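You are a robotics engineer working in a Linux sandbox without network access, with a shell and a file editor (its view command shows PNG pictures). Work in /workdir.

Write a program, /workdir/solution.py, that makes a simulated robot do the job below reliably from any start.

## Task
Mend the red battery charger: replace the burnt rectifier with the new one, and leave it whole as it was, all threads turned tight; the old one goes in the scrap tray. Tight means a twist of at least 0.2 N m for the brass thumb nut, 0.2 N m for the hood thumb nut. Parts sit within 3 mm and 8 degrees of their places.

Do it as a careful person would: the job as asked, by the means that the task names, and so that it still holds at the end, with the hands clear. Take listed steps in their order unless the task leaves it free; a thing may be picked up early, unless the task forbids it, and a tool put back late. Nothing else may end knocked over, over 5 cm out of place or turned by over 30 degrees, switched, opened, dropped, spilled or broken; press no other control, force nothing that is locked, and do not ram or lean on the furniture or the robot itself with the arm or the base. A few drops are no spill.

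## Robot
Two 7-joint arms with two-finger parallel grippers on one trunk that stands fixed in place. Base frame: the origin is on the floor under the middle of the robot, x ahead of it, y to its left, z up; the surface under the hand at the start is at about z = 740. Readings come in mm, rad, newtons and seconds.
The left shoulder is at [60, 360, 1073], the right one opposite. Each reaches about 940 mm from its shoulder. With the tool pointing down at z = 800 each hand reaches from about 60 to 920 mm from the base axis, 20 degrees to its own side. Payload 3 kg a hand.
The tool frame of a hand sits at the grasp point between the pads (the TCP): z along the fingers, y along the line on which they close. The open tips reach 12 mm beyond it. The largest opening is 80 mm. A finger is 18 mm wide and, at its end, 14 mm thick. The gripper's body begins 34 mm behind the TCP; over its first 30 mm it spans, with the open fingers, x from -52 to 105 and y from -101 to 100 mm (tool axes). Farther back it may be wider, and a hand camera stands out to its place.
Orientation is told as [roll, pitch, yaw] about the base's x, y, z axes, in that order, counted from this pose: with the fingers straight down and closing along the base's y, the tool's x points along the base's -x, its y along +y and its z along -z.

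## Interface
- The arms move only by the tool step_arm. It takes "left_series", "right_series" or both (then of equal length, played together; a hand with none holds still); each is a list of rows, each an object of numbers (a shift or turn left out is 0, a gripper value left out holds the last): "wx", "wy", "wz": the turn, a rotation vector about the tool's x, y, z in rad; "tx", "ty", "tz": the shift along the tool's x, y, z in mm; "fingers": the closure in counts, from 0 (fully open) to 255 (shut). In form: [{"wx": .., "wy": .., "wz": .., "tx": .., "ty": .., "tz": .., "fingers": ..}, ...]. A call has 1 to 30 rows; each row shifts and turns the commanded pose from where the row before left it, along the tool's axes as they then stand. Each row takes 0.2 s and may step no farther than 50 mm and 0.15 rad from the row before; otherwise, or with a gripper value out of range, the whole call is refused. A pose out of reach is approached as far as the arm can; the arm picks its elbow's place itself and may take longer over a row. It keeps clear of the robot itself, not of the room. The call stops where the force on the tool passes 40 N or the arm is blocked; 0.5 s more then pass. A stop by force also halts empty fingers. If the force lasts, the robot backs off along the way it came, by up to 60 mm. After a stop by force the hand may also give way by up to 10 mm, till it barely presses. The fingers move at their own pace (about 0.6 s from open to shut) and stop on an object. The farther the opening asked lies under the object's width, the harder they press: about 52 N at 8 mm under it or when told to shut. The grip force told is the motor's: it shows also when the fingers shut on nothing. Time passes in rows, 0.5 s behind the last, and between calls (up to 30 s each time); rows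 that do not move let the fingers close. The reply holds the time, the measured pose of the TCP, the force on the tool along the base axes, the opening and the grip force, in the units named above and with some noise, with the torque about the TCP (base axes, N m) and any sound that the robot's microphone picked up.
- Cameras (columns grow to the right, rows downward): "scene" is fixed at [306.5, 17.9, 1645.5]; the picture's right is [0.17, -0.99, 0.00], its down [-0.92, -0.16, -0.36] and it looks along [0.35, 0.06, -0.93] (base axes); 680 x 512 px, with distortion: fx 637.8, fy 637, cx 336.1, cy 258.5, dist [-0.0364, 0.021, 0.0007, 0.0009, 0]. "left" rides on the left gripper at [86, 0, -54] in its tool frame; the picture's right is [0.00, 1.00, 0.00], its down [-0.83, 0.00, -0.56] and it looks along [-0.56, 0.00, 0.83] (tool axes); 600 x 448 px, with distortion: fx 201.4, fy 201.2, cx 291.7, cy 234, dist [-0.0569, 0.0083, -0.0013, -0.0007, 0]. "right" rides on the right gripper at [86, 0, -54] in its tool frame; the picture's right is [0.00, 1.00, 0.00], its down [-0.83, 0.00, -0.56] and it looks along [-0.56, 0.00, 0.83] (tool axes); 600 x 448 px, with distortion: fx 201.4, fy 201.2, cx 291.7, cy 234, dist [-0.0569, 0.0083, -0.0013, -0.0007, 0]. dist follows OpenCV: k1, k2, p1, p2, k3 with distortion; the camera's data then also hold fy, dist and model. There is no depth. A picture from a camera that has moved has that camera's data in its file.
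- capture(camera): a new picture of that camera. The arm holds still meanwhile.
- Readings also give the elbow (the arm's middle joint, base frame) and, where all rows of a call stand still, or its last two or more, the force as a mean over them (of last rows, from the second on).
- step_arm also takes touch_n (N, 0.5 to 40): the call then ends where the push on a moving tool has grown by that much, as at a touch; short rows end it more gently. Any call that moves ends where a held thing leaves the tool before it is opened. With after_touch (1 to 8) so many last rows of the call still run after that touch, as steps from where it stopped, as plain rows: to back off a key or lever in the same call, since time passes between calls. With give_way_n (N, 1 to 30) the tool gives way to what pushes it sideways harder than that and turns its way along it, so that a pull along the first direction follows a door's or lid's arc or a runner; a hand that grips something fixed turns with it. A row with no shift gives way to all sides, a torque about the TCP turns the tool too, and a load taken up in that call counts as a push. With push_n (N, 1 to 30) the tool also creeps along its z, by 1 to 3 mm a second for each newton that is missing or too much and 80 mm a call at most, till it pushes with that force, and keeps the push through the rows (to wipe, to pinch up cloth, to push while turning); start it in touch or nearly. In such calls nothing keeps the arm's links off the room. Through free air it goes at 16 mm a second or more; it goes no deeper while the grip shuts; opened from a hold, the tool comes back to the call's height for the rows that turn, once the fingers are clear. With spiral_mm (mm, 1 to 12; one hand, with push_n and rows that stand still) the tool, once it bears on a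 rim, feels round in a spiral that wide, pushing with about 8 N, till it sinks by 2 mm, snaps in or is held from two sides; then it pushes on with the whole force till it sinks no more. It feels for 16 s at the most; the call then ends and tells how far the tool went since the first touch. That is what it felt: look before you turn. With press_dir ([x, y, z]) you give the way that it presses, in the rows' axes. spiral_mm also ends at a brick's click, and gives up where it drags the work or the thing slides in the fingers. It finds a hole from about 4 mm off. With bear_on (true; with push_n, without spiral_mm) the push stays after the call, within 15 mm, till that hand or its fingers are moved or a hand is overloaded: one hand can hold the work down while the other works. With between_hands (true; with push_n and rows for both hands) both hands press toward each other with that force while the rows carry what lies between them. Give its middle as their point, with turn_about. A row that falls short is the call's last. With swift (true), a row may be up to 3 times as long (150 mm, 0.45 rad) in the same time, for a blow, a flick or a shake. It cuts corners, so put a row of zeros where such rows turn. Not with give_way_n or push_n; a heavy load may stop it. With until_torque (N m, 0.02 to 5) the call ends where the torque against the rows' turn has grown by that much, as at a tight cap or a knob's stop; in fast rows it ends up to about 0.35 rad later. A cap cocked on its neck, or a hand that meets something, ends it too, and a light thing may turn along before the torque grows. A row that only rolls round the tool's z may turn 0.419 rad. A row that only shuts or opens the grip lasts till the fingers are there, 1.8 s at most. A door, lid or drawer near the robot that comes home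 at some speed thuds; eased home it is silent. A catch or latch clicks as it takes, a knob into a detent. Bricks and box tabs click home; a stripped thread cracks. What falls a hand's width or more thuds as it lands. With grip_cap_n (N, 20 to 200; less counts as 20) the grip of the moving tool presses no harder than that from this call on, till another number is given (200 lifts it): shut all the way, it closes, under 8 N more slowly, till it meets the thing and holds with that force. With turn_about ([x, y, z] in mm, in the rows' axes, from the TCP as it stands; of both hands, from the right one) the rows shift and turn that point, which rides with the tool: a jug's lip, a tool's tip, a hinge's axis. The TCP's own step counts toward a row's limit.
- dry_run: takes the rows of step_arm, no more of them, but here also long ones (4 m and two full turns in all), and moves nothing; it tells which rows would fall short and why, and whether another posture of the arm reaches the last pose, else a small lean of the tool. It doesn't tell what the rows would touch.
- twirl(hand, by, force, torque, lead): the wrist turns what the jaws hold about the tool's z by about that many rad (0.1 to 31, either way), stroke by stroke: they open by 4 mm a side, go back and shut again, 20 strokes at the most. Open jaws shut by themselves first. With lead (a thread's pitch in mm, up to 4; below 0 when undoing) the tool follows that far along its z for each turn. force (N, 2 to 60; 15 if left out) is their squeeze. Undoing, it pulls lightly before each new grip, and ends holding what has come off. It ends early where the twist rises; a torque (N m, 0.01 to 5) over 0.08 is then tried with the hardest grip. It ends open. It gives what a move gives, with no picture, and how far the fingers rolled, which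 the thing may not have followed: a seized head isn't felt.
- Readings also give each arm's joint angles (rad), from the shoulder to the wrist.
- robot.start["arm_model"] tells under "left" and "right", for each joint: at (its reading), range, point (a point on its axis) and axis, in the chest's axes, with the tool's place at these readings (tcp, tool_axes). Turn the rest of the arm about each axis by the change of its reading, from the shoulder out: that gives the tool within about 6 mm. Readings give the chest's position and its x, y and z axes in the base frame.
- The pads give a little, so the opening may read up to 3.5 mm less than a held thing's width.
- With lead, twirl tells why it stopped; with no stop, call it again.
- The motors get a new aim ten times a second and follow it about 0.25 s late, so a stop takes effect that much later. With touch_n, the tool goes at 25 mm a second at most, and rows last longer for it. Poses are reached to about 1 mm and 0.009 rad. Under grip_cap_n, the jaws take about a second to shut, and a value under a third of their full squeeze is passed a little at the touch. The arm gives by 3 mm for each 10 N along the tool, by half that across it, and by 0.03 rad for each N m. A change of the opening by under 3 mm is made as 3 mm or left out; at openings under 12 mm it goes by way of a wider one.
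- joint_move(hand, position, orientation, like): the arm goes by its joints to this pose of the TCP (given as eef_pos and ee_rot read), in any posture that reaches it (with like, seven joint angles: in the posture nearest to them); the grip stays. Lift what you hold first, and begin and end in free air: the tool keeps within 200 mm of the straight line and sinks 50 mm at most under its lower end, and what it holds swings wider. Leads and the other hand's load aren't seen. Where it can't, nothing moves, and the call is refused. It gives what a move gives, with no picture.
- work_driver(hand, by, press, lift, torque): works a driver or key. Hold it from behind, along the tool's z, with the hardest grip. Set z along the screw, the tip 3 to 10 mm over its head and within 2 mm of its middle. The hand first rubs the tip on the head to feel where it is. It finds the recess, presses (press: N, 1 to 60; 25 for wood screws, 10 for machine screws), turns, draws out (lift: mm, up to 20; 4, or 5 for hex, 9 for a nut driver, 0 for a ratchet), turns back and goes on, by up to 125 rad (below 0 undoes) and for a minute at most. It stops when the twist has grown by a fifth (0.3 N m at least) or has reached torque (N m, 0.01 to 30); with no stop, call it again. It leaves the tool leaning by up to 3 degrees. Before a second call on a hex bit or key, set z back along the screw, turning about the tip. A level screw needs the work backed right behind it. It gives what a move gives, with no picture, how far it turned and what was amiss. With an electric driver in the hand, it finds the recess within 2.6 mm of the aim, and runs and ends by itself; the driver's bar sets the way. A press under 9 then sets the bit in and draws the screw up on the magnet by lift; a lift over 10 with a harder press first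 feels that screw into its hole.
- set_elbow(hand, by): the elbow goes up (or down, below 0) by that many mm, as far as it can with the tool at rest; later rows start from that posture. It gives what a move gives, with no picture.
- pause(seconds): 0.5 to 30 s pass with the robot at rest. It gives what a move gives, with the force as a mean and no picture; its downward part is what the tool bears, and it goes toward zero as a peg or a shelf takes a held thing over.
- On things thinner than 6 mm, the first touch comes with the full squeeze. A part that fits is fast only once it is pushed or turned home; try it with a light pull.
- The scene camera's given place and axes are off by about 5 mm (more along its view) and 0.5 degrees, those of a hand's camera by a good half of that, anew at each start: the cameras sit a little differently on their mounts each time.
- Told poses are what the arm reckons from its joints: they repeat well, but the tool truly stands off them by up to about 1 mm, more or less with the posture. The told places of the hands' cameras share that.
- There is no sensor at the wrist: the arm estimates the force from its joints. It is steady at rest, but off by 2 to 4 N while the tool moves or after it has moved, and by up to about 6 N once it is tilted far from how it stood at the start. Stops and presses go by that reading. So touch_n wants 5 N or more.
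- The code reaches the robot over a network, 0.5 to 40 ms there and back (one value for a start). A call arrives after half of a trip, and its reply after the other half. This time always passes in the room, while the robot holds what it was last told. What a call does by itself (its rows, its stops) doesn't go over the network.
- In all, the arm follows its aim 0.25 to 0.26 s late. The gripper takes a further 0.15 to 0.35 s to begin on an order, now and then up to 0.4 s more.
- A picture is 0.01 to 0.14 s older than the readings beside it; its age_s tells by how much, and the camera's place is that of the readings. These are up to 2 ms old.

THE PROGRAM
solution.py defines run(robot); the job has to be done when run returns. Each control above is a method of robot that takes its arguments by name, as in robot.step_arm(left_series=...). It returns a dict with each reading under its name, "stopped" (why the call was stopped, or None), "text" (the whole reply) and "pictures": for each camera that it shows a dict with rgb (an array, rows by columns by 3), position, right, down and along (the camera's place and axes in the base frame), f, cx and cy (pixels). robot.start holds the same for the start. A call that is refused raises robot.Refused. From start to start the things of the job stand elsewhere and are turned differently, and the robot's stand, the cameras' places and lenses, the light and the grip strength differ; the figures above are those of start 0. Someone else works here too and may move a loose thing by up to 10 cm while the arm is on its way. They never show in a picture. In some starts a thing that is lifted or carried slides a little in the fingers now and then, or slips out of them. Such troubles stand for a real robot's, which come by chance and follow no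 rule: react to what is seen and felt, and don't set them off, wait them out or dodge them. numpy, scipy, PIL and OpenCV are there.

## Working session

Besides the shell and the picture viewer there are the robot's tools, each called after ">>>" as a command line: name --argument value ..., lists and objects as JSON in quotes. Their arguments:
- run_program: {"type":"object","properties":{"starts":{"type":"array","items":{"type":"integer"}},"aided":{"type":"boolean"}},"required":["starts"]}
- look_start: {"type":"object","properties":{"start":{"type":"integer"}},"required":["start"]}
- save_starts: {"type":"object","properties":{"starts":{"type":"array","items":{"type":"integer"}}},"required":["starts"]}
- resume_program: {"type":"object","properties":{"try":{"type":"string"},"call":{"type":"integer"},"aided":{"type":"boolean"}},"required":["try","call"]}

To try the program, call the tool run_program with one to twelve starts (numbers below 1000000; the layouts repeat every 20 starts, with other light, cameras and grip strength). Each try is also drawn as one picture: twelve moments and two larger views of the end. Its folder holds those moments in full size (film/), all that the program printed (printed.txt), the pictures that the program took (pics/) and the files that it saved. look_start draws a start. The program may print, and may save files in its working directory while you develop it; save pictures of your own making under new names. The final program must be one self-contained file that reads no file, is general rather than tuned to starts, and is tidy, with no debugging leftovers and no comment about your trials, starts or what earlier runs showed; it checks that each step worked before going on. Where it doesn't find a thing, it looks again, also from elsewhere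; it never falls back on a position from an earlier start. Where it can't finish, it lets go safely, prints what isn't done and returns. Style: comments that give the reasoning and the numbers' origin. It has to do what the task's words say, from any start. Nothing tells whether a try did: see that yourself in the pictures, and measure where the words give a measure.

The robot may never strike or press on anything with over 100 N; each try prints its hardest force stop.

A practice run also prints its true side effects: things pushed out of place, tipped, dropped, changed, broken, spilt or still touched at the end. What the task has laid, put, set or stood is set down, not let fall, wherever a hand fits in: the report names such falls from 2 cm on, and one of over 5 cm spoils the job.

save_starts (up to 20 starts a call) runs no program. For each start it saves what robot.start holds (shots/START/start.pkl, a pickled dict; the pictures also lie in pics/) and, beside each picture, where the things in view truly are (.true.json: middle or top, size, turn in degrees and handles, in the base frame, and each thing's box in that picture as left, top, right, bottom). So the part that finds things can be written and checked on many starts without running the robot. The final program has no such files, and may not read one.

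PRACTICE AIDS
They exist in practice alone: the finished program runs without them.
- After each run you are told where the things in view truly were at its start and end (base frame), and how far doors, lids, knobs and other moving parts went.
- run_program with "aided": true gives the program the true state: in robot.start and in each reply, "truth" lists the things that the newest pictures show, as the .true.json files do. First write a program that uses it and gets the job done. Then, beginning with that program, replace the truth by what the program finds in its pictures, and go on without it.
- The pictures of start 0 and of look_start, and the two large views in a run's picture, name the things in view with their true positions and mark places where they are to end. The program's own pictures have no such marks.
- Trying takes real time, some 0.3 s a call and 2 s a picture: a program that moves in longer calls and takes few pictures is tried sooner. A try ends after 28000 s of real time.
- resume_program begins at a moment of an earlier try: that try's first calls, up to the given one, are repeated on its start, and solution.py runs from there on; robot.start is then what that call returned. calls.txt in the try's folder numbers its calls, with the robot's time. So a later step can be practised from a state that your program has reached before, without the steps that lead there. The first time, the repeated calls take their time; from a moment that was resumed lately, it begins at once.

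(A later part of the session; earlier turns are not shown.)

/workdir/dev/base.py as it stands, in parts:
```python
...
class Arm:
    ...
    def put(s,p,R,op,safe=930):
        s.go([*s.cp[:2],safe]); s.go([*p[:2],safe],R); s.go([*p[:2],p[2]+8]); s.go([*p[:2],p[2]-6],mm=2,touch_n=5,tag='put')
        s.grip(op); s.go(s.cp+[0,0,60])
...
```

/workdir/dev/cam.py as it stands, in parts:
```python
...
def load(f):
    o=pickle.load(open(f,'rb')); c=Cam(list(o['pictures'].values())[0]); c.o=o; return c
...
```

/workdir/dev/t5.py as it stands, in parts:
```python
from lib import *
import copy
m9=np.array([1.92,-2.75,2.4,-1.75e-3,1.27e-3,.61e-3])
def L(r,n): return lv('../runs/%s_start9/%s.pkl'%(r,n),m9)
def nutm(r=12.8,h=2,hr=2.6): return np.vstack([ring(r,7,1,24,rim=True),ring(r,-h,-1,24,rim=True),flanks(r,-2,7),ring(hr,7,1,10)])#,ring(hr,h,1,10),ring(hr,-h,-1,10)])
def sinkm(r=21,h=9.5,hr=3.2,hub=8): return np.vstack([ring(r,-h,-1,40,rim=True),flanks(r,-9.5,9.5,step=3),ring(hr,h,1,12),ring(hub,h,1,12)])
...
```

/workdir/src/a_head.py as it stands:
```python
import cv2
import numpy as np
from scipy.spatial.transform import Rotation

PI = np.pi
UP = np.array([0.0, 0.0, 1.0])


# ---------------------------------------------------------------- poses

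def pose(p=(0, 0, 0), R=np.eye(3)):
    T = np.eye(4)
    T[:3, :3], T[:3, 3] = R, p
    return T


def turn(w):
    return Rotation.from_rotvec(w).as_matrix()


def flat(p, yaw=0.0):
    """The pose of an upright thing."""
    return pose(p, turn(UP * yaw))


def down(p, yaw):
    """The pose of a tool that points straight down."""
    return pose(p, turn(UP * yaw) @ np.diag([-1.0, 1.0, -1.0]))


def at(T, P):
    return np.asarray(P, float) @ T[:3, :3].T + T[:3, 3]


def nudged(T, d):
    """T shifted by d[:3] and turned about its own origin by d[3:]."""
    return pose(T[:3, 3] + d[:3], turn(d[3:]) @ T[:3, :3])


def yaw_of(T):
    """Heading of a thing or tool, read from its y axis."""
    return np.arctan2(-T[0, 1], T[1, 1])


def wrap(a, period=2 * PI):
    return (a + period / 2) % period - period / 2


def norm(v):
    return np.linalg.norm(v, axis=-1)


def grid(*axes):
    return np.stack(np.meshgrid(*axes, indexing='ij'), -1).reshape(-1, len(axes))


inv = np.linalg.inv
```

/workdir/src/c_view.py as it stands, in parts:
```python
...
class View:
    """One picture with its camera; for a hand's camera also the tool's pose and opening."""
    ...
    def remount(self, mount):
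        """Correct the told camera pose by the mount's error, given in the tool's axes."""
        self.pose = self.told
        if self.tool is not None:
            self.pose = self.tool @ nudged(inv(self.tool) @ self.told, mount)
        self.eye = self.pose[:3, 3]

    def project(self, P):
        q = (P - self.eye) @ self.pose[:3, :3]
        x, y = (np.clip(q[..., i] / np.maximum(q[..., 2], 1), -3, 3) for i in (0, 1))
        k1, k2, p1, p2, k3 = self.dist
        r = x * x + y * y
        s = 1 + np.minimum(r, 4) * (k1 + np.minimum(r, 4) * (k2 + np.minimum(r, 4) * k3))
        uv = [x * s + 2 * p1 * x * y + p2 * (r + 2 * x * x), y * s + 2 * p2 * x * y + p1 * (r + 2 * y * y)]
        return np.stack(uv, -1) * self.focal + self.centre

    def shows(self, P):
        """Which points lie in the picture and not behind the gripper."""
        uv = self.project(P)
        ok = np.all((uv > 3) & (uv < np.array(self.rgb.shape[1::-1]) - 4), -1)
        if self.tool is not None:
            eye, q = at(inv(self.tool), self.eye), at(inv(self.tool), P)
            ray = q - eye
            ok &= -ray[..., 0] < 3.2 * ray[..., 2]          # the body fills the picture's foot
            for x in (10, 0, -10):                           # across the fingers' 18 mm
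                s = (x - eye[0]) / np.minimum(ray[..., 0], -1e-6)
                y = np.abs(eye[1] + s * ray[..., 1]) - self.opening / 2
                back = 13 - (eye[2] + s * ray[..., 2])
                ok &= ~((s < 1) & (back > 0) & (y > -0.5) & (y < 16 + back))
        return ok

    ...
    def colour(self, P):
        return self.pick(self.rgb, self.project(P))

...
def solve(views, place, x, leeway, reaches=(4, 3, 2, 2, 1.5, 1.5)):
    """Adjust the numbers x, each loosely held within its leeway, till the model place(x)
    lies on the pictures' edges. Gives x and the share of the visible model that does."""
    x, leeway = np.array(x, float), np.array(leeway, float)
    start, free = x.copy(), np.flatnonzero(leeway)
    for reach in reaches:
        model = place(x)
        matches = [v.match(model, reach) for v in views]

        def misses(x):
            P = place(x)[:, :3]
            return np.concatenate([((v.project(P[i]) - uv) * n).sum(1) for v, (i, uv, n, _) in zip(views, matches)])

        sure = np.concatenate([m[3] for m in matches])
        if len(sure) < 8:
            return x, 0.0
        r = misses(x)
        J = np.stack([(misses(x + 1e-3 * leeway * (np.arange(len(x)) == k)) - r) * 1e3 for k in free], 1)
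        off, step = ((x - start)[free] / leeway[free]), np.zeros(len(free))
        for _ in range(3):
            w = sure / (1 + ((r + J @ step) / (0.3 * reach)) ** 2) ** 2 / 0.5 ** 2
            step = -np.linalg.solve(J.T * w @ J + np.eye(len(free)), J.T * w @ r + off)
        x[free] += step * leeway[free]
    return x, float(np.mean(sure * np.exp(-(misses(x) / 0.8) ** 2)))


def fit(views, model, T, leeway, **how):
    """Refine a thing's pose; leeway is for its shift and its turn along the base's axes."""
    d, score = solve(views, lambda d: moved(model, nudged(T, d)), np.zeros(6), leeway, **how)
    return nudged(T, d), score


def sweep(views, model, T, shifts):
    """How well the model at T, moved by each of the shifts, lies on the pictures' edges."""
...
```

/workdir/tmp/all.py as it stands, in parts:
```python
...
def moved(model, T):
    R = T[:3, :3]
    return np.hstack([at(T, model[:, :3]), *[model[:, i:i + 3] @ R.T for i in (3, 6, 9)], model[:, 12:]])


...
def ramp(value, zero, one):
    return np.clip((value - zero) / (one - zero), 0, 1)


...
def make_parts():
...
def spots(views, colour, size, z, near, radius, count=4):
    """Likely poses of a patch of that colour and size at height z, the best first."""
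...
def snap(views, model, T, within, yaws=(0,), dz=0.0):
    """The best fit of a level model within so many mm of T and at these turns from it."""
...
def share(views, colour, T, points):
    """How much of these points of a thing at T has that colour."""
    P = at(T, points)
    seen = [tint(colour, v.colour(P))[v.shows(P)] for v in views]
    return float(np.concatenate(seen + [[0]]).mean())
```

```bash
cd /workdir; python - <<'EOF'
s=open('src/c_view.py').read()
s=s.replace("""    def project(self, P):
""","""    def from_tool(self):
        \"\"\"The same view with the tool's frame as the world, for a thing in the hand.\"\"\"
        view = copy.copy(self)
        view.pose, view.tool = inv(self.tool) @ self.pose, np.eye(4)
        view.eye = view.pose[:3, 3]
        return view

    def project(self, P):
""").replace("(y > -0.5)","(y > -1.5)")
open('src/c_view.py','w').write(s)
s=open('src/a_head.py').read()
s=s.replace("import cv2\n","import copy\n\nimport cv2\n")
open('src/a_head.py','w').write(s)
EOF
cat > src/f_arm.py <<'EOF'


# ---------------------------------------------------------------- an arm

class Dropped(Exception):
    """The held part has left the fingers."""


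class Stuck(Exception):
    """The job cannot go on."""


REACH = 782             # mm from the shoulder with the tool down; the arm is straight at 800
WRIST = (-3.4, 1.85)    # the last joint's range, less 0.25 rad at each end
TOUCH = 6               # N; the force reading of a moving arm is off by up to 4


def hand_points(opening):
    """The underside of the gripper in the tool's frame: fingers, body, cable and camera."""
    points = [(x, s * (opening / 2 + y), z) for x in (-9, 0, 9) for s in (1, -1)
              for y, z in ((0, 12), (7, 12), (14, 12), (14, -5), (20, -12), (26, -20))]
    for xs, ys, z in (((-22, 22), 101, -34), ((-33, 33), 101, -46), ((-52, -33), 70, -55), ((33, 105), 30, -42)):
        points += [(x, y, z) for x, y in grid(np.linspace(*xs, int((xs[1] - xs[0]) / 8) + 2),
                                              np.linspace(-ys, ys, ys // 4 + 1))]
    return np.array(points, float)


class Arm:
    def __init__(self, robot, side):
        self.robot, self.side = robot, side
        self.sign = 1 if side == 'left' else -1
        self.shoulder = np.array(robot.start['arm_model'][side]['point'][0][:2], float)
        self.mount = np.zeros(6)        # how far the camera sits off its told place
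        self.calibrated = False
        self.load = None
        self.yaw = 0.0                  # of the aim, counted on beyond half a turn
        self.read(robot.start)
        self.sync()

    def read(self, reply):
        def get(name):
            return np.array(reply[f'{self.side}_{name}'], float)
        R = Rotation.from_euler('xyz', get('ee_rot')).as_matrix() @ np.diag([-1.0, 1.0, -1.0])
        self.tool = pose(get('eef_pos'), R)
        self.width, self.twist = float(get('width')), float(get('wrist_torque')[2])

    def sync(self):
        self.aim = self.tool.copy()
        self.yaw += wrap(yaw_of(self.tool) - self.yaw)

    def yaws(self, p):
        """The tool's lowest and highest yaw at p; the wrist turns with the arm's heading."""
        heading = 1.25 * np.arctan2(*(p[:2] - self.shoulder)[::-1])
        return sorted(heading + self.sign * q for q in WRIST)

    def unwound(self, T):
        middle = np.mean(self.yaws(T[:3, 3]))
        return middle + wrap(yaw_of(T) - middle)

    def reaches(self, T):
        low, high = self.yaws(T[:3, 3])
        wrist = at(T, (0, 0, -207))
        return norm(wrist[:2] - self.shoulder) < REACH and low - 0.01 <= self.unwound(T) <= high + 0.01

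    def run(self, rows, **how):
        """Play rows and keep track of the commanded pose. Tells why it stopped, if it did."""
        for i in range(0, len(rows), 30):
            part = rows[i:i + 30]
            reply = self.robot.step_arm(**{f'{self.side}_series': part}, **how)
            self.read(reply)
            before = self.yaw
            for row in part:
                step = np.array([row.get(k, 0.0) for k in ('tx', 'ty', 'tz', 'wx', 'wy', 'wz')])
                self.aim = self.aim @ pose(step[:3], turn(step[3:]))
                self.yaw += wrap(yaw_of(self.aim) - self.yaw)
            short = norm(self.aim[:3, 3] - self.tool[:3, 3]) > 6
            why = reply['stopped'] or ('it fell short' if short and 'push_n' not in how else None)
            if why or 'push_n' in how:
                self.yaw = (self.yaw + before) / 2
                self.sync()
            if self.load and (self.width < self.load.span - 7 or 'left the tool' in (why or '')):
                raise Dropped
            if why:
                return why
        return None

    def path(self, T, step):
        """Rows along a straight line to T, with the wrist going the way that its range allows."""
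        yaws = np.array([self.yaw, self.unwound(T)])
        first, last = (turn(-UP * y) @ P[:3, :3] for y, P in zip(yaws, (self.aim, T)))
        lean = Rotation.from_matrix(first.T @ last).as_rotvec()
        shift = T[:3, 3] - self.aim[:3, 3]
        n = int(max(norm(shift) / step, (abs(yaws[1] - yaws[0]) + norm(lean)) / 0.14)) + 1
        poses = [pose(self.aim[:3, 3] + s * shift, turn(UP * (yaws @ [1 - s, s])) @ first @ turn(s * lean))
                 for s in np.linspace(0, 1, n + 1)]
        steps = [inv(a) @ b for a, b in zip(poses, poses[1:])]
        return [dict(zip(('tx', 'ty', 'tz', 'wx', 'wy', 'wz'),
                         map(float, (*S[:3, 3], *Rotation.from_matrix(S[:3, :3]).as_rotvec())))) for S in steps]

    def go(self, T, step=40, **how):
        return self.run(self.path(T, step), **how)

    def shift(self, d, step=40, **how):
        return self.go(pose(d) @ self.aim, step, **how)

    def rise(self, z, step=25):
        if self.aim[2, 3] < z - 0.5:
            self.shift(UP * (z - self.aim[2, 3]), step)

    def travel(self, T, height, opening=None):
        """Up to that height, across, and down at 50 mm/s, at which a stop stays well under 100 N."""
        height = max(height, T[2, 3])
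        self.rise(height)
        over = pose(UP * (height - T[2, 3])) @ T
        if self.load is None and abs(self.unwound(T) - self.yaw) > 1 and abs(self.aim[2, 2]) > 0.9999:
            self.run(rolls(np.clip(self.unwound(T), *self.yaws(self.aim[:3, 3])) - self.yaw))
        rows = self.path(over, 45)
        if opening:
            rows[0].update(jaws(opening))
        why = self.run(rows)
        if why:
            raise Stuck(f'the {self.side} arm was stopped on its way ({why})')
        if height > T[2, 3]:
            self.go(T, 10)

    def settle(self, T):
        """Trim the aim till the tool stands at T; joint friction alone leaves up to 1 mm."""
        self.go(T, 8)
        for _ in range(4):
            miss = np.r_[T[:3, 3] - self.tool[:3, 3],
                         Rotation.from_matrix(T[:3, :3] @ self.tool[:3, :3].T).as_rotvec()]
            if norm(miss[:2]) < 0.35 and abs(miss[2]) < 0.7 and norm(miss[3:]) < 0.007:
                break
            self.go(nudged(self.aim, 0.7 * miss))

    def lower(self, z, touch=TOUCH):
        """Sink to height z or till something is touched. Tells how far above z the tool stayed."""
        for force in (touch, touch + 3):
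            before = self.tool[2, 3]
            if not self.shift(UP * (z - before), 4, touch_n=force) or self.tool[2, 3] < z + 4.5:
                break
        return self.tool[2, 3] - z

    def look(self):
        picture = self.robot.capture(camera=self.side)['pictures'][self.side]
        return View(picture, self.tool, self.width, self.mount)


def jaws(opening):
    return {'fingers': int(round(255 * (1 - opening / 80)))}


def rolls(angle, step=0.41):
    """Rows that change a downward tool's yaw by this angle."""
    n = int(abs(angle) / step) + 1
    return [{'wz': float(-angle / n)}] * n
EOF
cat > src/g_job.py <<'EOF'


# ---------------------------------------------------------------- the job

CARRY = 150             # TCP over the table on the way: above the handle (133) and all that is parked
TIGHT = 0.38            # N m: near twice what is asked, and under the 0.5 at which the pads slip


class Job:
    def __init__(self, robot):
        self.robot = robot
        self.arms = [Arm(robot, 'left'), Arm(robot, 'right')]
        self.arm = self.worker = None
        self.nuts, self.hood, self.brass, self.sink, self.old, self.new = make_parts()
        self.parts = [*self.nuts, self.hood, self.brass, self.sink, self.old, self.new]
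        self.table = 740.0                  # as the task gives it; measured below
        self.charger = self.board = self.tray = self.foam = self.bare = None
        self.strokes = {}
        self.done = 0

    def steps(self):
        steps = [('find the charger', self.survey)]
        for nut in self.nuts:
            steps += [('undo a hood nut', self.undo, nut), ('lay that nut aside', self.bring, nut, self.park)]
        steps += [('lift off the hood', self.bring, self.hood, self.park),
                  ('look inside', self.look_inside),
                  ('undo the brass nut', self.undo, self.brass),
                  ('lay the brass nut aside', self.bring, self.brass, self.park),
                  ('take off the heat sink', self.bring, self.sink, self.park),
                  ('scrap the burnt rectifier', self.bring, self.old, self.scrap),
                  ('plug in the new rectifier', self.bring, self.new, self.mount),
                  ('put back the heat sink', self.bring, self.sink, self.mount),
                  ('put on the brass nut', self.bring, self.brass, self.mount),
                  ('tighten the brass nut', self.tighten, self.brass),
                  ('put back the hood', self.bring, self.hood, self.mount)]
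        for nut in self.nuts:
            steps += [('put on a hood nut', self.bring, nut, self.mount), ('tighten that nut', self.tighten, nut)]
        return steps

    def mend(self):
        for name, action, *things in self.steps()[self.done:]:
            action(*things)
            self.done += 1
            print('done:', name)
        self.rest(self.arm)

    # ------------------------------------------------------------ the arms

    def rest(self, arm):
        """Out to its own side and high up, clear of the other arm and of the cameras' view."""
        place = down((arm.shoulder[0] + 360, arm.shoulder[1] + 150 * arm.sign, self.table + 340), 0)
        arm.rise(self.table + 260)
        arm.go(place, 45)

    def use(self, arm):
        if arm is not self.arm:
            self.rest(next(a for a in self.arms if a is not arm))
            self.arm = arm
            arm.rise(self.table + 260)

    def travel(self, T, opening=None):
        arm = self.arm
        height = self.table + (POST_TIP + 12 + arm.load.hold + 80 if arm.load is self.hood else CARRY)
        if norm(T[:2, 3] - arm.aim[:2, 3]) > 40 and arm.aim[2, 3] > height + 60:
            height += 60
        arm.travel(T, height, opening)

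    def view_of(self, p, height, yaw=0.0, back=0.0):
        """A picture of point p from that height over the table, as near as the arm reaches."""
        arm = self.arm
        xy = p[:2] - back * np.array([np.cos(yaw), np.sin(yaw)])
        out = xy - arm.shoulder
        xy = arm.shoulder + out * min(1, (REACH - 10) / norm(out))
        low, high = arm.yaws(xy)
        T = down((*xy, self.table + height), yaw)
        self.travel(down(T[:3, 3], np.clip(arm.unwound(T), low, high)), 80)
        return arm.look()

    # ------------------------------------------------------------ finding the charger

    def survey(self):
        pictures = self.robot.start['pictures']
        views = [View(pictures['scene'])] + [View(pictures[a.side], a.tool) for a in self.arms]
        for height in (0, 300, 340):
            if height:
                for arm in self.arms:
                    self.use(arm)
                    views.append(self.view_of(arm.shoulder + [440, -200 * arm.sign], height))
                self.rest(self.arm)
                views.append(View(self.robot.capture(camera='scene')['pictures']['scene']))
            for T in spots(views, 'red', self.hood.size, self.table + HOOD_TOP, np.array([550, 0]), 500, 1 + height // 150):
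                if self.measure(flat((*T[:2, 3], self.table), wrap(yaw_of(T), PI))):
                    return
        raise Stuck('the charger was not found')

    def measure(self, charger):
        """Look at the hood from four sides: that gives both its pose and the camera's mount."""
        self.worker = arm = min(self.arms, key=lambda a: norm(at(charger, [(*p, 0) for p in POSTS])[:, :2] - a.shoulder).max())
        self.use(arm)
        front = self.view_of(charger[:3, 3], 270, back=190)
        for T in spots([front], 'red', self.hood.size, self.table + HOOD_TOP, charger[:3, 3], 110, 1):
            charger = flat((*T[:2, 3], self.table), wrap(yaw_of(T), PI))
        if share([front], 'red', charger, grid((-35, 35), (-45, 0, 45), (HOOD_TOP,))) < 0.6:
            return False
        low, high = arm.yaws(charger[:3, 3])
        views = [self.view_of(charger[:3, 3], 200, yaw) for yaw in np.linspace(high - 0.3, low + 0.3, 4)]
        found = spots(views, 'red', self.hood.size, self.table + HOOD_TOP, charger[:3, 3], 110, 1)
        if not found:
            return False
        guess = flat((*found[0][:2, 3], self.table), wrap(yaw_of(found[0]), PI))

        def place(x):
            for v in views:
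                v.remount(x[6:])
            return moved(CLOSED, nudged(guess, x[:6]))

        # Turning the wrist cannot tell the camera's height from the hood's; a touch does, below.
        x, score = solve(views, place, np.zeros(12), [10, 10, 10, 0, 0, 0.1, 3, 3, 0, 0.005, 0.005, 0.005],
                         reaches=(12, 10, 8, 6, 5, 4, 3, 2, 2, 1.5, 1.5))
        if score < 0.4:
            return False
        self.charger = self.board = nudged(guess, x[:6])
        arm.mount, arm.calibrated, self.table = x[6:], True, self.charger[2, 3]
        front.remount(arm.mount)
        self.note_seats()
        self.map_table([front] + views)
        self.find_tray(views + [front])
        self.new.pose = self.foam = self.find_new(views + [front])
        self.feel_table()
        return True

    def note_seats(self):
        for part in self.parts:
            if part.seated and part is not self.new:
                part.pose = self.charger @ pose(part.seat)

    def map_table(self, views):
        """Note where the bare table top shows in any of the views, in cells of 5 mm."""
        steps = np.arange(-450, 451, 5.0)
        P = grid(steps, steps, (0,)) + self.board[:3, 3]
        colours = [np.log(v.colour(P) + 8) for v in views]
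        hues = [c - c.mean(1, keepdims=True) for c in colours]
        seen = [v.shows(P) for v in views]
        local = at(inv(self.board), P)
        near = seen[0] & (local[:, 0] < -120) & (norm(local) < 300)
        hue, light = np.median(hues[0][near], 0), np.median(colours[0][near])
        bare = np.any([s & (norm(h - hue) < 0.075) & (np.abs(c.mean(1) - light) < 0.55)
                       for s, h, c in zip(seen, hues, colours)], 0)
        bare = cv2.medianBlur(bare.reshape(len(steps), -1).astype(np.uint8), 3)
        self.bare = cv2.distanceTransform(np.pad(bare, 1), cv2.DIST_L2, 5)[1:-1, 1:-1] * 5

    def room(self, P):
        """How far these points lie from the nearest thing on the table at the start."""
        i = np.clip(np.round((P[..., :2] - self.board[:2, 3] + 450) / 5).astype(int), 0, len(self.bare) - 1)
        return self.bare[i[..., 0], i[..., 1]]

    def find_tray(self, views, near=None, radius=350):
        near = self.charger[:3, 3] if near is None else near
        fits = [snap(views, TRAY, T, 8, np.arange(-0.15, 0.16, 0.05))
                for T in spots(views, 'silver', (80, 100), self.table + TRAY_RIM, near, radius, 3)]
        T, score = max(fits, key=lambda f: f[1], default=(None, 0))
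        if score > 0.33:
            self.tray = T
        return score > 0.33

    def find_new(self, views):
        fits = [self.recognise(self.new, views, T @ pose((0, 0, -6)), 6)
                for T in spots(views, 'silver', (32, 32), self.table + 33, self.charger[:3, 3], 350)]
        T, score = max(fits, key=lambda f: f[1], default=(None, 0))
        return T if score > 0.35 else None

    def feel_table(self):
        """Touch the table with the fingertips; what the camera made of its height was off by the
        error of the camera's own height."""
        arm = self.arm
        spot = self.free_spot(self.nuts[0], pose((0, 0, 7), np.diag([-1.0, 1.0, -1.0])))
        self.travel(pose(UP * 22) @ spot, 30)
        arm.lower(self.table)
        error = arm.tool[2, 3] - 12 - self.table
        arm.shift(UP * 30)
        if abs(error) > 9:
            raise Stuck('the table is not where the camera shows it')
        arm.mount[2] -= error
        self.table += error
        for name in ('charger', 'board', 'tray', 'foam'):
            if getattr(self, name) is not None:
                setattr(self, name, pose(UP * error) @ getattr(self, name))
        self.new.pose = self.foam
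        self.note_seats()

    def look_inside(self):
        """The hood looks the same from both ends; the transformer and the brass nut tell which is which."""
        view = self.view_of(self.charger[:3, 3], 185, yaw_of(self.charger) - self.arm.sign * PI / 2)
        self.find_charger([view])
        ends = [self.charger @ flat((0, 0, 0), yaw) for yaw in (0, PI)]
        self.charger = max(ends, key=lambda T: self.recognise(self.brass, [view], T @ pose(self.brass.seat), 4)[1])
        if self.charger is ends[1]:
            for nut in self.nuts:
                nut.seat = (-nut.seat[0], -nut.seat[1], nut.seat[2])
        self.note_seats()

    def find_charger(self, views):
        """Follow the charger, which stands loose, in pictures taken close to it."""
        model = CHASSIS if not self.hood.seated else moved(HOOD, pose(self.hood.seat))
        for within, yaws in ((3, (-0.01, 0.01)), (25, np.arange(-0.2, 0.21, 0.025))):
            T, score = snap(views, model, self.charger, within, yaws)
            if score > 0.36:
                self.charger = T
                self.note_seats()
                return True
        return False

    # ------------------------------------------------------------ what is in the way

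    def blocks(self, but=None):
        """All known things as boxes: a frame, the corners in it, and the top's height."""
        t, c = self.table, self.charger
        boxes = [(self.board, (-105, -250), (105, 210), t + BOARD_TOP), (c, (-74, -60), (-60, 0), t + 50),
                 (c, (-60, -84), (60, 84), t + 15), (c, (-14, -4), (14, 63), t + 72), (c, (-27, 8), (27, 52), t + 58),
                 (c @ pose((*STUD, 0)), (-17, -17), (17, 17), t + 49), (c @ pose((*STUD, 0)), (-2, -2), (2, 2), t + STUD_TIP)]
        boxes += [(c, (x - 1.5, -84), (x + 1.5, 84), t + WALL_TOP) for x in (-59, 59)]
        boxes += [(c @ pose((*p, 0)), (-4, -4), (4, 4), t + POST_TIP) for p in POSTS]
        if self.foam is not None:
            boxes.append((self.foam, (-22, -22), (22, 22), t + 21))
        if self.tray is not None:
            boxes.append((self.tray, (-40, -50), (40, 50), t + TRAY_FLOOR))
            boxes += [(self.tray, (x - 2, -50), (x + 2, 50), t + TRAY_RIM) for x in (-38, 38)]
            boxes += [(self.tray, (-40, y - 2), (40, y + 2), t + TRAY_RIM) for y in (-48, 48)]
        for part in self.parts:
            if part is not but and part.pose is not None and part.grip is None:
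                half = np.array(part.size) / 2 + 1
                boxes.append((flat(part.pose[:3, 3], yaw_of(part.pose)), -half, half, part.pose[2, 3] + part.top))
                if part is self.hood:
                    boxes.append((part.pose, (-7, -46), (7, 46), part.pose[2, 3] + 34))
        return boxes

    def heights(self, P, but=None, margin=0.0):
        """The height of the known things under these points."""
        z = np.full(len(P), self.table)
        for T, low, high, top in self.blocks(but):
            xy = (P[:, :2] - T[:2, 3]) @ T[:2, :2]
            inside = np.all((xy > np.array(low) - margin) & (xy < np.array(high) + margin), 1)
            z[inside] = np.maximum(z[inside], top)
        return z

    def clearance(self, tool, opening, but=None, margin=3.0):
        """How far the gripper stays above the known things, and how much of it hangs low over others."""
        P = at(tool, hand_points(opening))
        z = self.heights(P, but, margin)
        strange = (z == self.table) & (self.room(P) == 0) & (P[:, 2] < self.table + 125)
        return (P[:, 2] - z).min(), strange.mean()

    def free_spot(self, part, grip, arms=None, turns=(0, PI / 2, -PI / 2, PI)):
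        """The nearest tool pose that stands the part on bare table, with room for the open hand."""
        arm, radius = self.arm, max(part.size) / 2
        steps = np.arange(-440, 441, 10.0)
        P = grid(steps, steps, (0,)) + self.board[:3, 3] * [1, 1, 0] + UP * (self.table - part.foot)
        P = P[(self.room(P) > min(part.size) / 2 + 25) & (P[:, 0] < self.charger[0, 3])]
        for a in arms or [arm]:
            P = P[norm(P[:, :2] - a.shoulder) < REACH - 50]
        if part is self.hood:               # the tray and the new rectifier have to stay within reach of the fingers
            for T in (self.tray, self.new.pose):
                P = P if T is None else P[norm(P[:, :2] - T[:2, 3]) > 205]
        rim = grid(*[np.linspace(-s / 2 - 20, s / 2 + 20, 7) for s in part.size], (0,))
        level = flat((0, 0, 0), yaw_of(arm.aim @ grip))
        for p in P[np.argsort(norm(P[:, :2] - arm.tool[:2, 3]))][:600]:
            for yaw in turns:
                T = flat(p, yaw) @ level
                tool = T @ inv(grip)
                ground = at(T, rim)
                if arm.reaches(tool) and self.room(ground).min() > 0 and self.heights(ground, part).max() == self.table:
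                    gap, strange = self.clearance(tool, part.span + 20, part, 12)
                    if gap > -1 and strange < 0.02:
                        return tool
        raise Stuck(f'there is no room on the table for the {part.name}')

    # ------------------------------------------------------------ seeing a part

    def recognise(self, part, views, T, within):
        """The part's pose near T if it stands upright there, and how sure that is."""
        T = flat(T[:3, 3], yaw_of(T))
        yaws = np.arange(-0.2, 0.21, 0.1 if part.ways == 4 else 0.025) if part.ways else (0,)
        T, score = snap(views, part.model, T, within, yaws)
        if part.ways == 4:
            T = max((T @ flat((0, 0, 0), k * PI / 2) for k in range(4)),
                    key=lambda T: share(views, 'red', T, DOT + grid((-1, 1), (-1, 1), (0,))))
            T, score = fit(views, part.model, T, [2, 2, 0, 0, 0, 0.05])
        face = grid(*[np.array([-0.25, 0.25]) * s for s in part.size], (part.top,))
        return T, score * (0.4 + 0.6 * ramp(share(views, part.colour, T, face), 0.15, 0.6))

    def search(self, part, near):
        """Look for a part that isn't where it was, from farther off and from several sides."""
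        for height, yaw in ((230, 0), (230, -PI / 2), (230, PI / 2), (300, 0)):
            views = [self.view_of(near, height, yaw, back) for back in (60, -10)]
            fits = []
            for floor in {round(z) for z in self.heights(near + grid(*[np.arange(-150, 151, 10)] * 2, (0,)), part)}:
                z = floor - part.foot
                for T in spots(views, part.colour, part.size, z + part.top, near, 200, 3):
                    T = T @ pose((0, 0, -part.top))
                    if abs(self.heights(T[None, :3, 3], part)[0] - floor) < 1 and not self.taken(part, T):
                        fits.append(self.recognise(part, views, T, 6))
            T, score = max(fits, key=lambda f: f[1], default=(None, 0))
            if score > 0.4:
                part.pose, part.seated = T, False
                return
        raise Stuck(f'the {part.name} was not found')

    def taken(self, part, T):
        return any(p is not part and p.pose is not None and norm(p.pose[:3, 3] - T[:3, 3]) < 12 for p in self.parts)

    def check_grip(self, part, view):
        """Measure how the part sits in the fingers. Tells how far it leans."""
        hand = [view.from_tool()]
        steps = np.arange(-12, 12.1, 1.0)
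        shifts = grid(steps, (0,), steps)
        best = fit(hand, part.model, part.grip, [2, 0.5, 0.3 if part is not self.hood else 2, 0, 0.03, 0.02 * bool(part.ways)])
        for lean in np.arange(-0.6, 0.61, 0.15):
            T = nudged(part.grip, np.array([0, 0, 0, 0, lean, 0]))
            T = nudged(T, np.r_[shifts[sweep(hand, part.model, T, shifts).argmax()], 0, 0, 0])
            T, score = fit(hand, part.model, T, [2, 0.5, 2, 0, 0.1, 0.02 * bool(part.ways)])
            if score > best[1] * 1.25:
                best = T, score
        if best[1] > 0.3:
            part.grip = best[0]
        return np.arccos(min(1, abs(part.grip[2, 2])))

    # ------------------------------------------------------------ taking and putting

    def bring(self, part, put):
        """Get the part to where put sets it, taking it up again wherever it falls."""
        for _ in range(8):
            try:
                if part.grip is None:
                    self.take(part, put == self.mount)
                if put(part):
                    return
            except Dropped:
                print(f'the {part.name} slipped out of the fingers')
                near = (self.arm.tool @ part.grip)[:3, 3]
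                self.arm.load = part.grip = part.pose = None
                part.seated = False
                self.search(part, near)
        raise Stuck(f'the {part.name} would not go into its place')

    def grips(self, part, for_seat):
        """Ways to take the part as it lies, the best first: an arm and a tool pose."""
        p = at(part.pose, (0, 0, part.hold))
        inside = part in (self.sink, self.old, self.new) and norm(at(inv(self.charger), p)[:2] - STUD) < 5
        if inside or part.ways == 2:        # between the walls the fingers only fit across the charger
            yaws = yaw_of(self.charger if inside else part.pose) + np.array([-PI / 2, PI / 2])
        else:
            yaws = yaw_of(part.pose) + np.arange(0, 2 * PI - 0.01, PI / 2 if part.ways else PI / 6)
        options = []
        for arm in self.arms:
            for yaw in yaws:
                tool = down(p, yaw)
                gap, strange = (0, 0) if inside else self.clearance(tool, part.span + 12, part)
                if arm.reaches(tool) and gap > -1.5:
                    grip = inv(tool) @ part.pose
                    seats = self.seatings(arm, part, grip) if for_seat else [tool]
                    swing = min([abs(arm.unwound(T) - arm.unwound(tool)) for T in seats], default=20)
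                    cost = swing + 10 * strange + 4 * (arm is not self.worker)
                    options.append((cost + 0.2 * abs(arm.unwound(tool) - np.mean(arm.yaws(p))), arm, tool))
        return [o[1:] for o in sorted(options, key=lambda o: o[0])]

    def take(self, part, for_seat):
        failed = 0
        for _ in range(8):
            if part.pose is None:
                self.search(part, self.charger[:3, 3])
            options = self.grips(part, for_seat)
            if not options:
                raise Stuck(f'the {part.name} lies where the fingers cannot get at it')
            arm, tool = options[failed // 2 % len(options)]
            self.use(arm)
            if not arm.calibrated:
                self.match_camera()
            self.travel(pose(UP * (45 if part is not self.hood else 55)) @ tool, part.span + 12)
            view = arm.look()
            if part.seated:
                self.find_charger([view])
            T, score = self.recognise(part, [view], part.pose, 8)
            if score < 0.3:
                self.search(part, part.pose[:3, 3])
                continue
            if part.ways:
                T = T if part.ways == 4 else T @ flat((0, 0, 0), yaw_of(part.pose) - yaw_of(T) + wrap(yaw_of(T) - yaw_of(part.pose), PI))
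            tool = down(at(T, (0, 0, part.hold)), yaw_of(tool) + wrap(yaw_of(T) - yaw_of(part.pose), PI / 2))
            part.pose = T
            arm.settle(pose(UP * (part.top - part.hold + 16 if part is not self.hood else 21)) @ tool)
            if arm.lower(tool[2, 3]) < 3:
                arm.run([jaws(0), {}])
                if abs(arm.width - part.span) < 4:
                    self.hold(part)
                    return
                arm.run([jaws(part.span + 12)])
            arm.shift(UP * 45, 10)
            failed += 1
        raise Stuck(f'the {part.name} could not be gripped')

    def hold(self, part):
        part.grip = inv(self.arm.tool) @ part.pose
        part.grip[1, 3] = 0                 # the fingers centre it
        self.arm.load = part

    def match_camera(self):
        """Correct the second hand's camera on the charger, whose pose the first has measured."""
        arm = self.arm
        view = self.view_of(self.charger[:3, 3], 200, back=0, yaw=yaw_of(self.charger) - arm.sign * PI / 2)
        model = CHASSIS if not self.hood.seated else moved(HOOD, pose(self.hood.seat))
        T, _ = snap([view], model, self.charger, 7, dz=4)
        T, score = fit([view], model, T, [4, 4, 4, 0, 0, 0], reaches=(5, 4, 3, 2, 2, 1.5))
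        if score > 0.3:
            arm.mount[:3] = arm.tool[:3, :3].T @ (self.charger[:3, 3] - T[:3, 3])
        arm.calibrated = True

    def lift(self, part):
        """Draw the part straight up, gently while it is on its stud or pins."""
        if part.pose is not None:
            part.pose, part.seated = None, False
            self.arm.shift(UP * 18, 6)

    def let_go(self, part, opening=12):
        arm = self.arm
        part.pose, part.grip, arm.load = arm.tool @ part.grip, None, None
        arm.run([jaws(part.span + opening)])
        arm.shift(UP * 45, 15)

    def set_down(self, part, tool):
        """Lower the part till it stands; a slide in the fingers makes that come early."""
        self.lift(part)
        self.travel(pose(UP * 25) @ tool)
        if self.arm.lower(tool[2, 3] - 5) > 25:
            raise Stuck(f'something is in the way of the {part.name}')
        self.let_go(part)
        part.pose = flat((*part.pose[:2, 3], (tool @ pose((0, 0, part.hold)))[2, 3]), yaw_of(part.pose))

    def park(self, part, arms=None):
        self.set_down(part, self.free_spot(part, self.level(part), arms))
        return True

    def level(self, part):
        """The part's pose in the fingers as it would be with no lean."""
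        return inv(down((0, 0, 0), 0)) @ flat(-UP * part.hold + at(down((0, 0, 0), 0), part.grip[:3, 3]) * [1, 1, 0],
                                              yaw_of(down((0, 0, 0), 0) @ part.grip))

    def scrap(self, part):
        if self.tray is None:
            raise Stuck('the scrap tray was not found')
        arm = self.arm
        self.lift(part)
        for _ in range(3):
            p = self.tray[:3, 3] + UP * (TRAY_FLOOR - TRAY_RIM - part.foot + part.hold)
            tools = [down(p, yaw) for yaw in arm.yaw + np.arange(0, 2 * PI, PI / 12)]
            tools = [T for T in tools if arm.reaches(T) and self.clearance(T, part.span + 8, part, 1)[0] > 0]
            if not tools:
                raise Stuck('the hand does not fit at the scrap tray')
            tool = min(tools, key=lambda T: abs(arm.unwound(T) - arm.yaw) + 10 * self.clearance(T, 40, part)[1])
            self.travel(pose(UP * 75) @ tool)
            if self.find_tray([arm.look()], p, 110) and norm(self.tray[:2, 3] - p[:2]) < 4:
                break
        self.set_down(part, tool)
        return True

    def stroke(self, arm, nut):
        """The lower of the two yaws, half a turn apart, between which a nut is worked. Beside the
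        handle the fingers have to open along its end, 0.62 rad off the charger's axes."""
        low, high = arm.yaws(at(self.charger, nut.seat))
        start = (low + high - PI) / 2
        if nut in self.nuts:
            start += wrap(yaw_of(self.charger) - 0.62 - start, PI)
        return float(np.clip(start, low + 0.02, high - PI - 0.02))

    def seatings(self, arm, part, grip):
        """The tool poses from which this arm can put the part, held so, on its seat."""
        seat = self.charger @ pose(part.seat)
        if part.ways:
            tools = [seat @ flat((0, 0, 0), yaw) @ inv(grip) for yaw in ((0, PI) if part.ways == 2 else (0,))]
        else:
            yaws = np.array([-PI / 2, PI / 2]) + yaw_of(seat) if part is self.sink else self.stroke(arm, part) + np.array([0, PI])
            tools = [pose(seat[:3, 3] - at(down((0, 0, 0), yaw), grip[:3, 3])) @ down((0, 0, 0), yaw) for yaw in yaws]
        if part is self.new:
            tools = [T for T in tools if abs(np.sin(yaw_of(T) - yaw_of(seat))) > 0.9]
        tools = [T for T in tools if arm.reaches(T)]
        return sorted(tools, key=lambda T: abs(arm.unwound(T) - arm.yaw))

    def mount(self, part):
        """Put a part on its stud or studs, and see that it has gone all the way down."""
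        arm = self.arm
        if not self.seatings(arm, part, self.level(part)):
            return not self.park(part, self.arms)
        threaded = part.model is NUT
        tip = self.table + (POST_TIP if part in (*self.nuts, self.hood) else STUD_TIP)
        mouth = part.foot if part.ways != 4 else -6         # where the stud enters
        above = tip - mouth - self.table - part.seat[2]     # from the seat up to where it does
        self.lift(part)
        self.travel(pose(UP * (above + (22 if part is not self.hood else 12))) @ self.seatings(arm, part, self.level(part))[0])
        view = arm.look()
        if part is not self.hood:
            self.find_charger([view])
        if self.check_grip(part, view) > 0.09:
            return not self.park(part)
        tool = self.seatings(arm, part, self.level(part) if part is not self.hood else part.grip)[0]
        z = tool[2, 3] + (THREAD if threaded else 0)
        arm.settle(pose(UP * (above + 4)) @ tool)
        for _ in range(3):
            if arm.lower(z - 3) < 7.5:
                break
            arm.run([{}] * 3, push_n=8, spiral_mm=4)
        else:
            arm.rise(tool[2, 3] + above + 12, 8)
            return not self.park(part)
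        self.let_go(part, 11)
        part.pose = flat((*at(self.charger, part.seat)[:2], self.table + part.seat[2] + THREAD * threaded), yaw_of(part.pose))
        view = arm.look()
        T, score = self.recognise(part, [view], part.pose, 8)
        part.seated = score > 0.3 and norm(T[:2, 3] - part.pose[:2, 3]) < 4
        part.pose = T
        return part.seated

    # ------------------------------------------------------------ threads

    def centre_on(self, nut, yaw, raised):
        """Bring the open fingers over a nut that sits so far above its seat. Gives the tool's pose
        for a nut that is home."""
        arm = self.arm
        for _ in range(3):
            T = self.charger @ pose(nut.seat) @ pose(UP * raised)
            self.travel(down(at(T, UP * (nut.hold + 42)), yaw), nut.span + 11)
            view = arm.look()
            self.find_charger([view])
            seen, score = self.recognise(nut, [view], self.charger @ pose(nut.seat) @ pose(UP * raised), 5)
            if score > 0.3 and norm(seen[:2, 3] - T[:2, 3]) < 8:
                tool = down(at(seen, UP * (nut.hold - raised)), yaw)
                arm.settle(pose(UP * (raised + 15)) @ tool)
                if arm.lower(tool[2, 3] + raised) < 2.5:
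                    return tool
                arm.shift(UP * 20, 10)
        raise Stuck(f'the fingers could not be set round the {nut.name}')

    def new_grip(self, nut, back, z):
        """Open, turn back and grip again at height z. The fingers' backs clear the handle only
        if the hand goes up by 12 mm for the way back."""
        sink = float(self.arm.aim[2, 3] + 12 - z)
        self.arm.run([jaws(nut.span + 11), {'tz': -12.0}] + rolls(back) + [{'tz': sink / 2}] * 2 + [jaws(0)])

    def comes_along(self):
        """Pull by 2 mm: a free nut follows, one on its thread holds the hand back."""
        arm = self.arm
        z = arm.tool[2, 3]
        arm.run([{'tz': -2.0}, {}])
        return arm.tool[2, 3] - z > 1.1

    def undo(self, nut):
        self.use(self.worker)
        arm = self.arm
        tool = self.centre_on(nut, self.stroke(arm, nut), 0)
        z = tool[2, 3] + arm.aim[2, 3] - arm.tool[2, 3]
        arm.run([jaws(0)])
        for stroke in range(1, 31):
            if abs(arm.width - nut.span) > 4:
                raise Stuck(f'the {nut.name} is not between the fingers')
            raised = min(stroke * PITCH / 2, THREAD)
            arm.run(rolls(PI))
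            if raised > THREAD / 2 and self.comes_along():
                self.strokes[nut] = stroke
                nut.pose = flat(arm.tool[:3, 3] - UP * nut.hold, yaw_of(arm.tool))
                self.hold(nut)
                return
            self.new_grip(nut, -PI, z + raised)
        raise Stuck(f'the {nut.name} does not come off')

    def tighten(self, nut):
        self.use(self.worker)
        arm = self.arm
        low = self.stroke(arm, nut)
        tool = self.centre_on(nut, low + PI, THREAD)
        z = tool[2, 3] + THREAD + arm.aim[2, 3] - arm.tool[2, 3] if False else arm.aim[2, 3] - THREAD
        arm.run([jaws(0)])
        turned, idle, caught = 0.0, [], False
        for _ in range(32):
            if not caught:
                arm.run([{'tz': 1.5}])      # about 5 N, for the thread to catch
            near_end = turned > (self.strokes[nut] - 4) * PI
            stopped = arm.run(rolls(-PI, 0.2 if near_end else 0.41), until_torque=0.22)
            turned += (low + PI - arm.yaw) * caught
            if stopped or arm.twist - np.median(idle + [0.05]) > 0.2:
                if self.snug(np.median(idle + [0.05]), low):
                    arm.run([jaws(nut.span + 11)])
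                    arm.shift(UP * 45, 15)
                    nut.pose, nut.seated = self.charger @ pose(nut.seat), True
                    return
            else:
                idle.append(arm.twist)
            if not caught:
                arm.run([{'tz': -1.5}])
                caught = not self.comes_along()
                if not caught:
                    arm.run([{'tz': 2.0}])
            raised = max(THREAD - turned * PITCH / (2 * PI), 0)
            self.new_grip(nut, low + PI - arm.yaw, z + raised)
        raise Stuck(f'the {nut.name} does not get tight')

    def snug(self, idle, low):
        """Turn on in small steps, reading the twist; single readings scatter by 0.07 N m."""
        arm, twists = self.arm, []
        while arm.yaw > low - 0.2 and len(twists) < 14:
            arm.run(rolls(-0.04) + [{}])
            twists.append(arm.twist - idle)
            if len(twists) >= 3 and np.mean(twists[-3:]) > TIGHT:
                return True
            if len(twists) >= 3 and np.mean(twists[-3:]) < 0.12:
                return False
        return len(twists) == 14 and max(np.convolve(twists, np.ones(4) / 4, 'valid')) > 0.3

    def give_up(self, why):
        print(f'stopped: {why}')
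        print('not done:', '; '.join(step[0] for step in self.steps()[self.done:]))
EOF
cat > src/z_run.py <<'EOF'


def run(robot):
    job = Job(robot)
    try:
        job.mend()
    except (Stuck, robot.Refused) as why:
        job.give_up(why)
EOF
```

```text
(no output)
```

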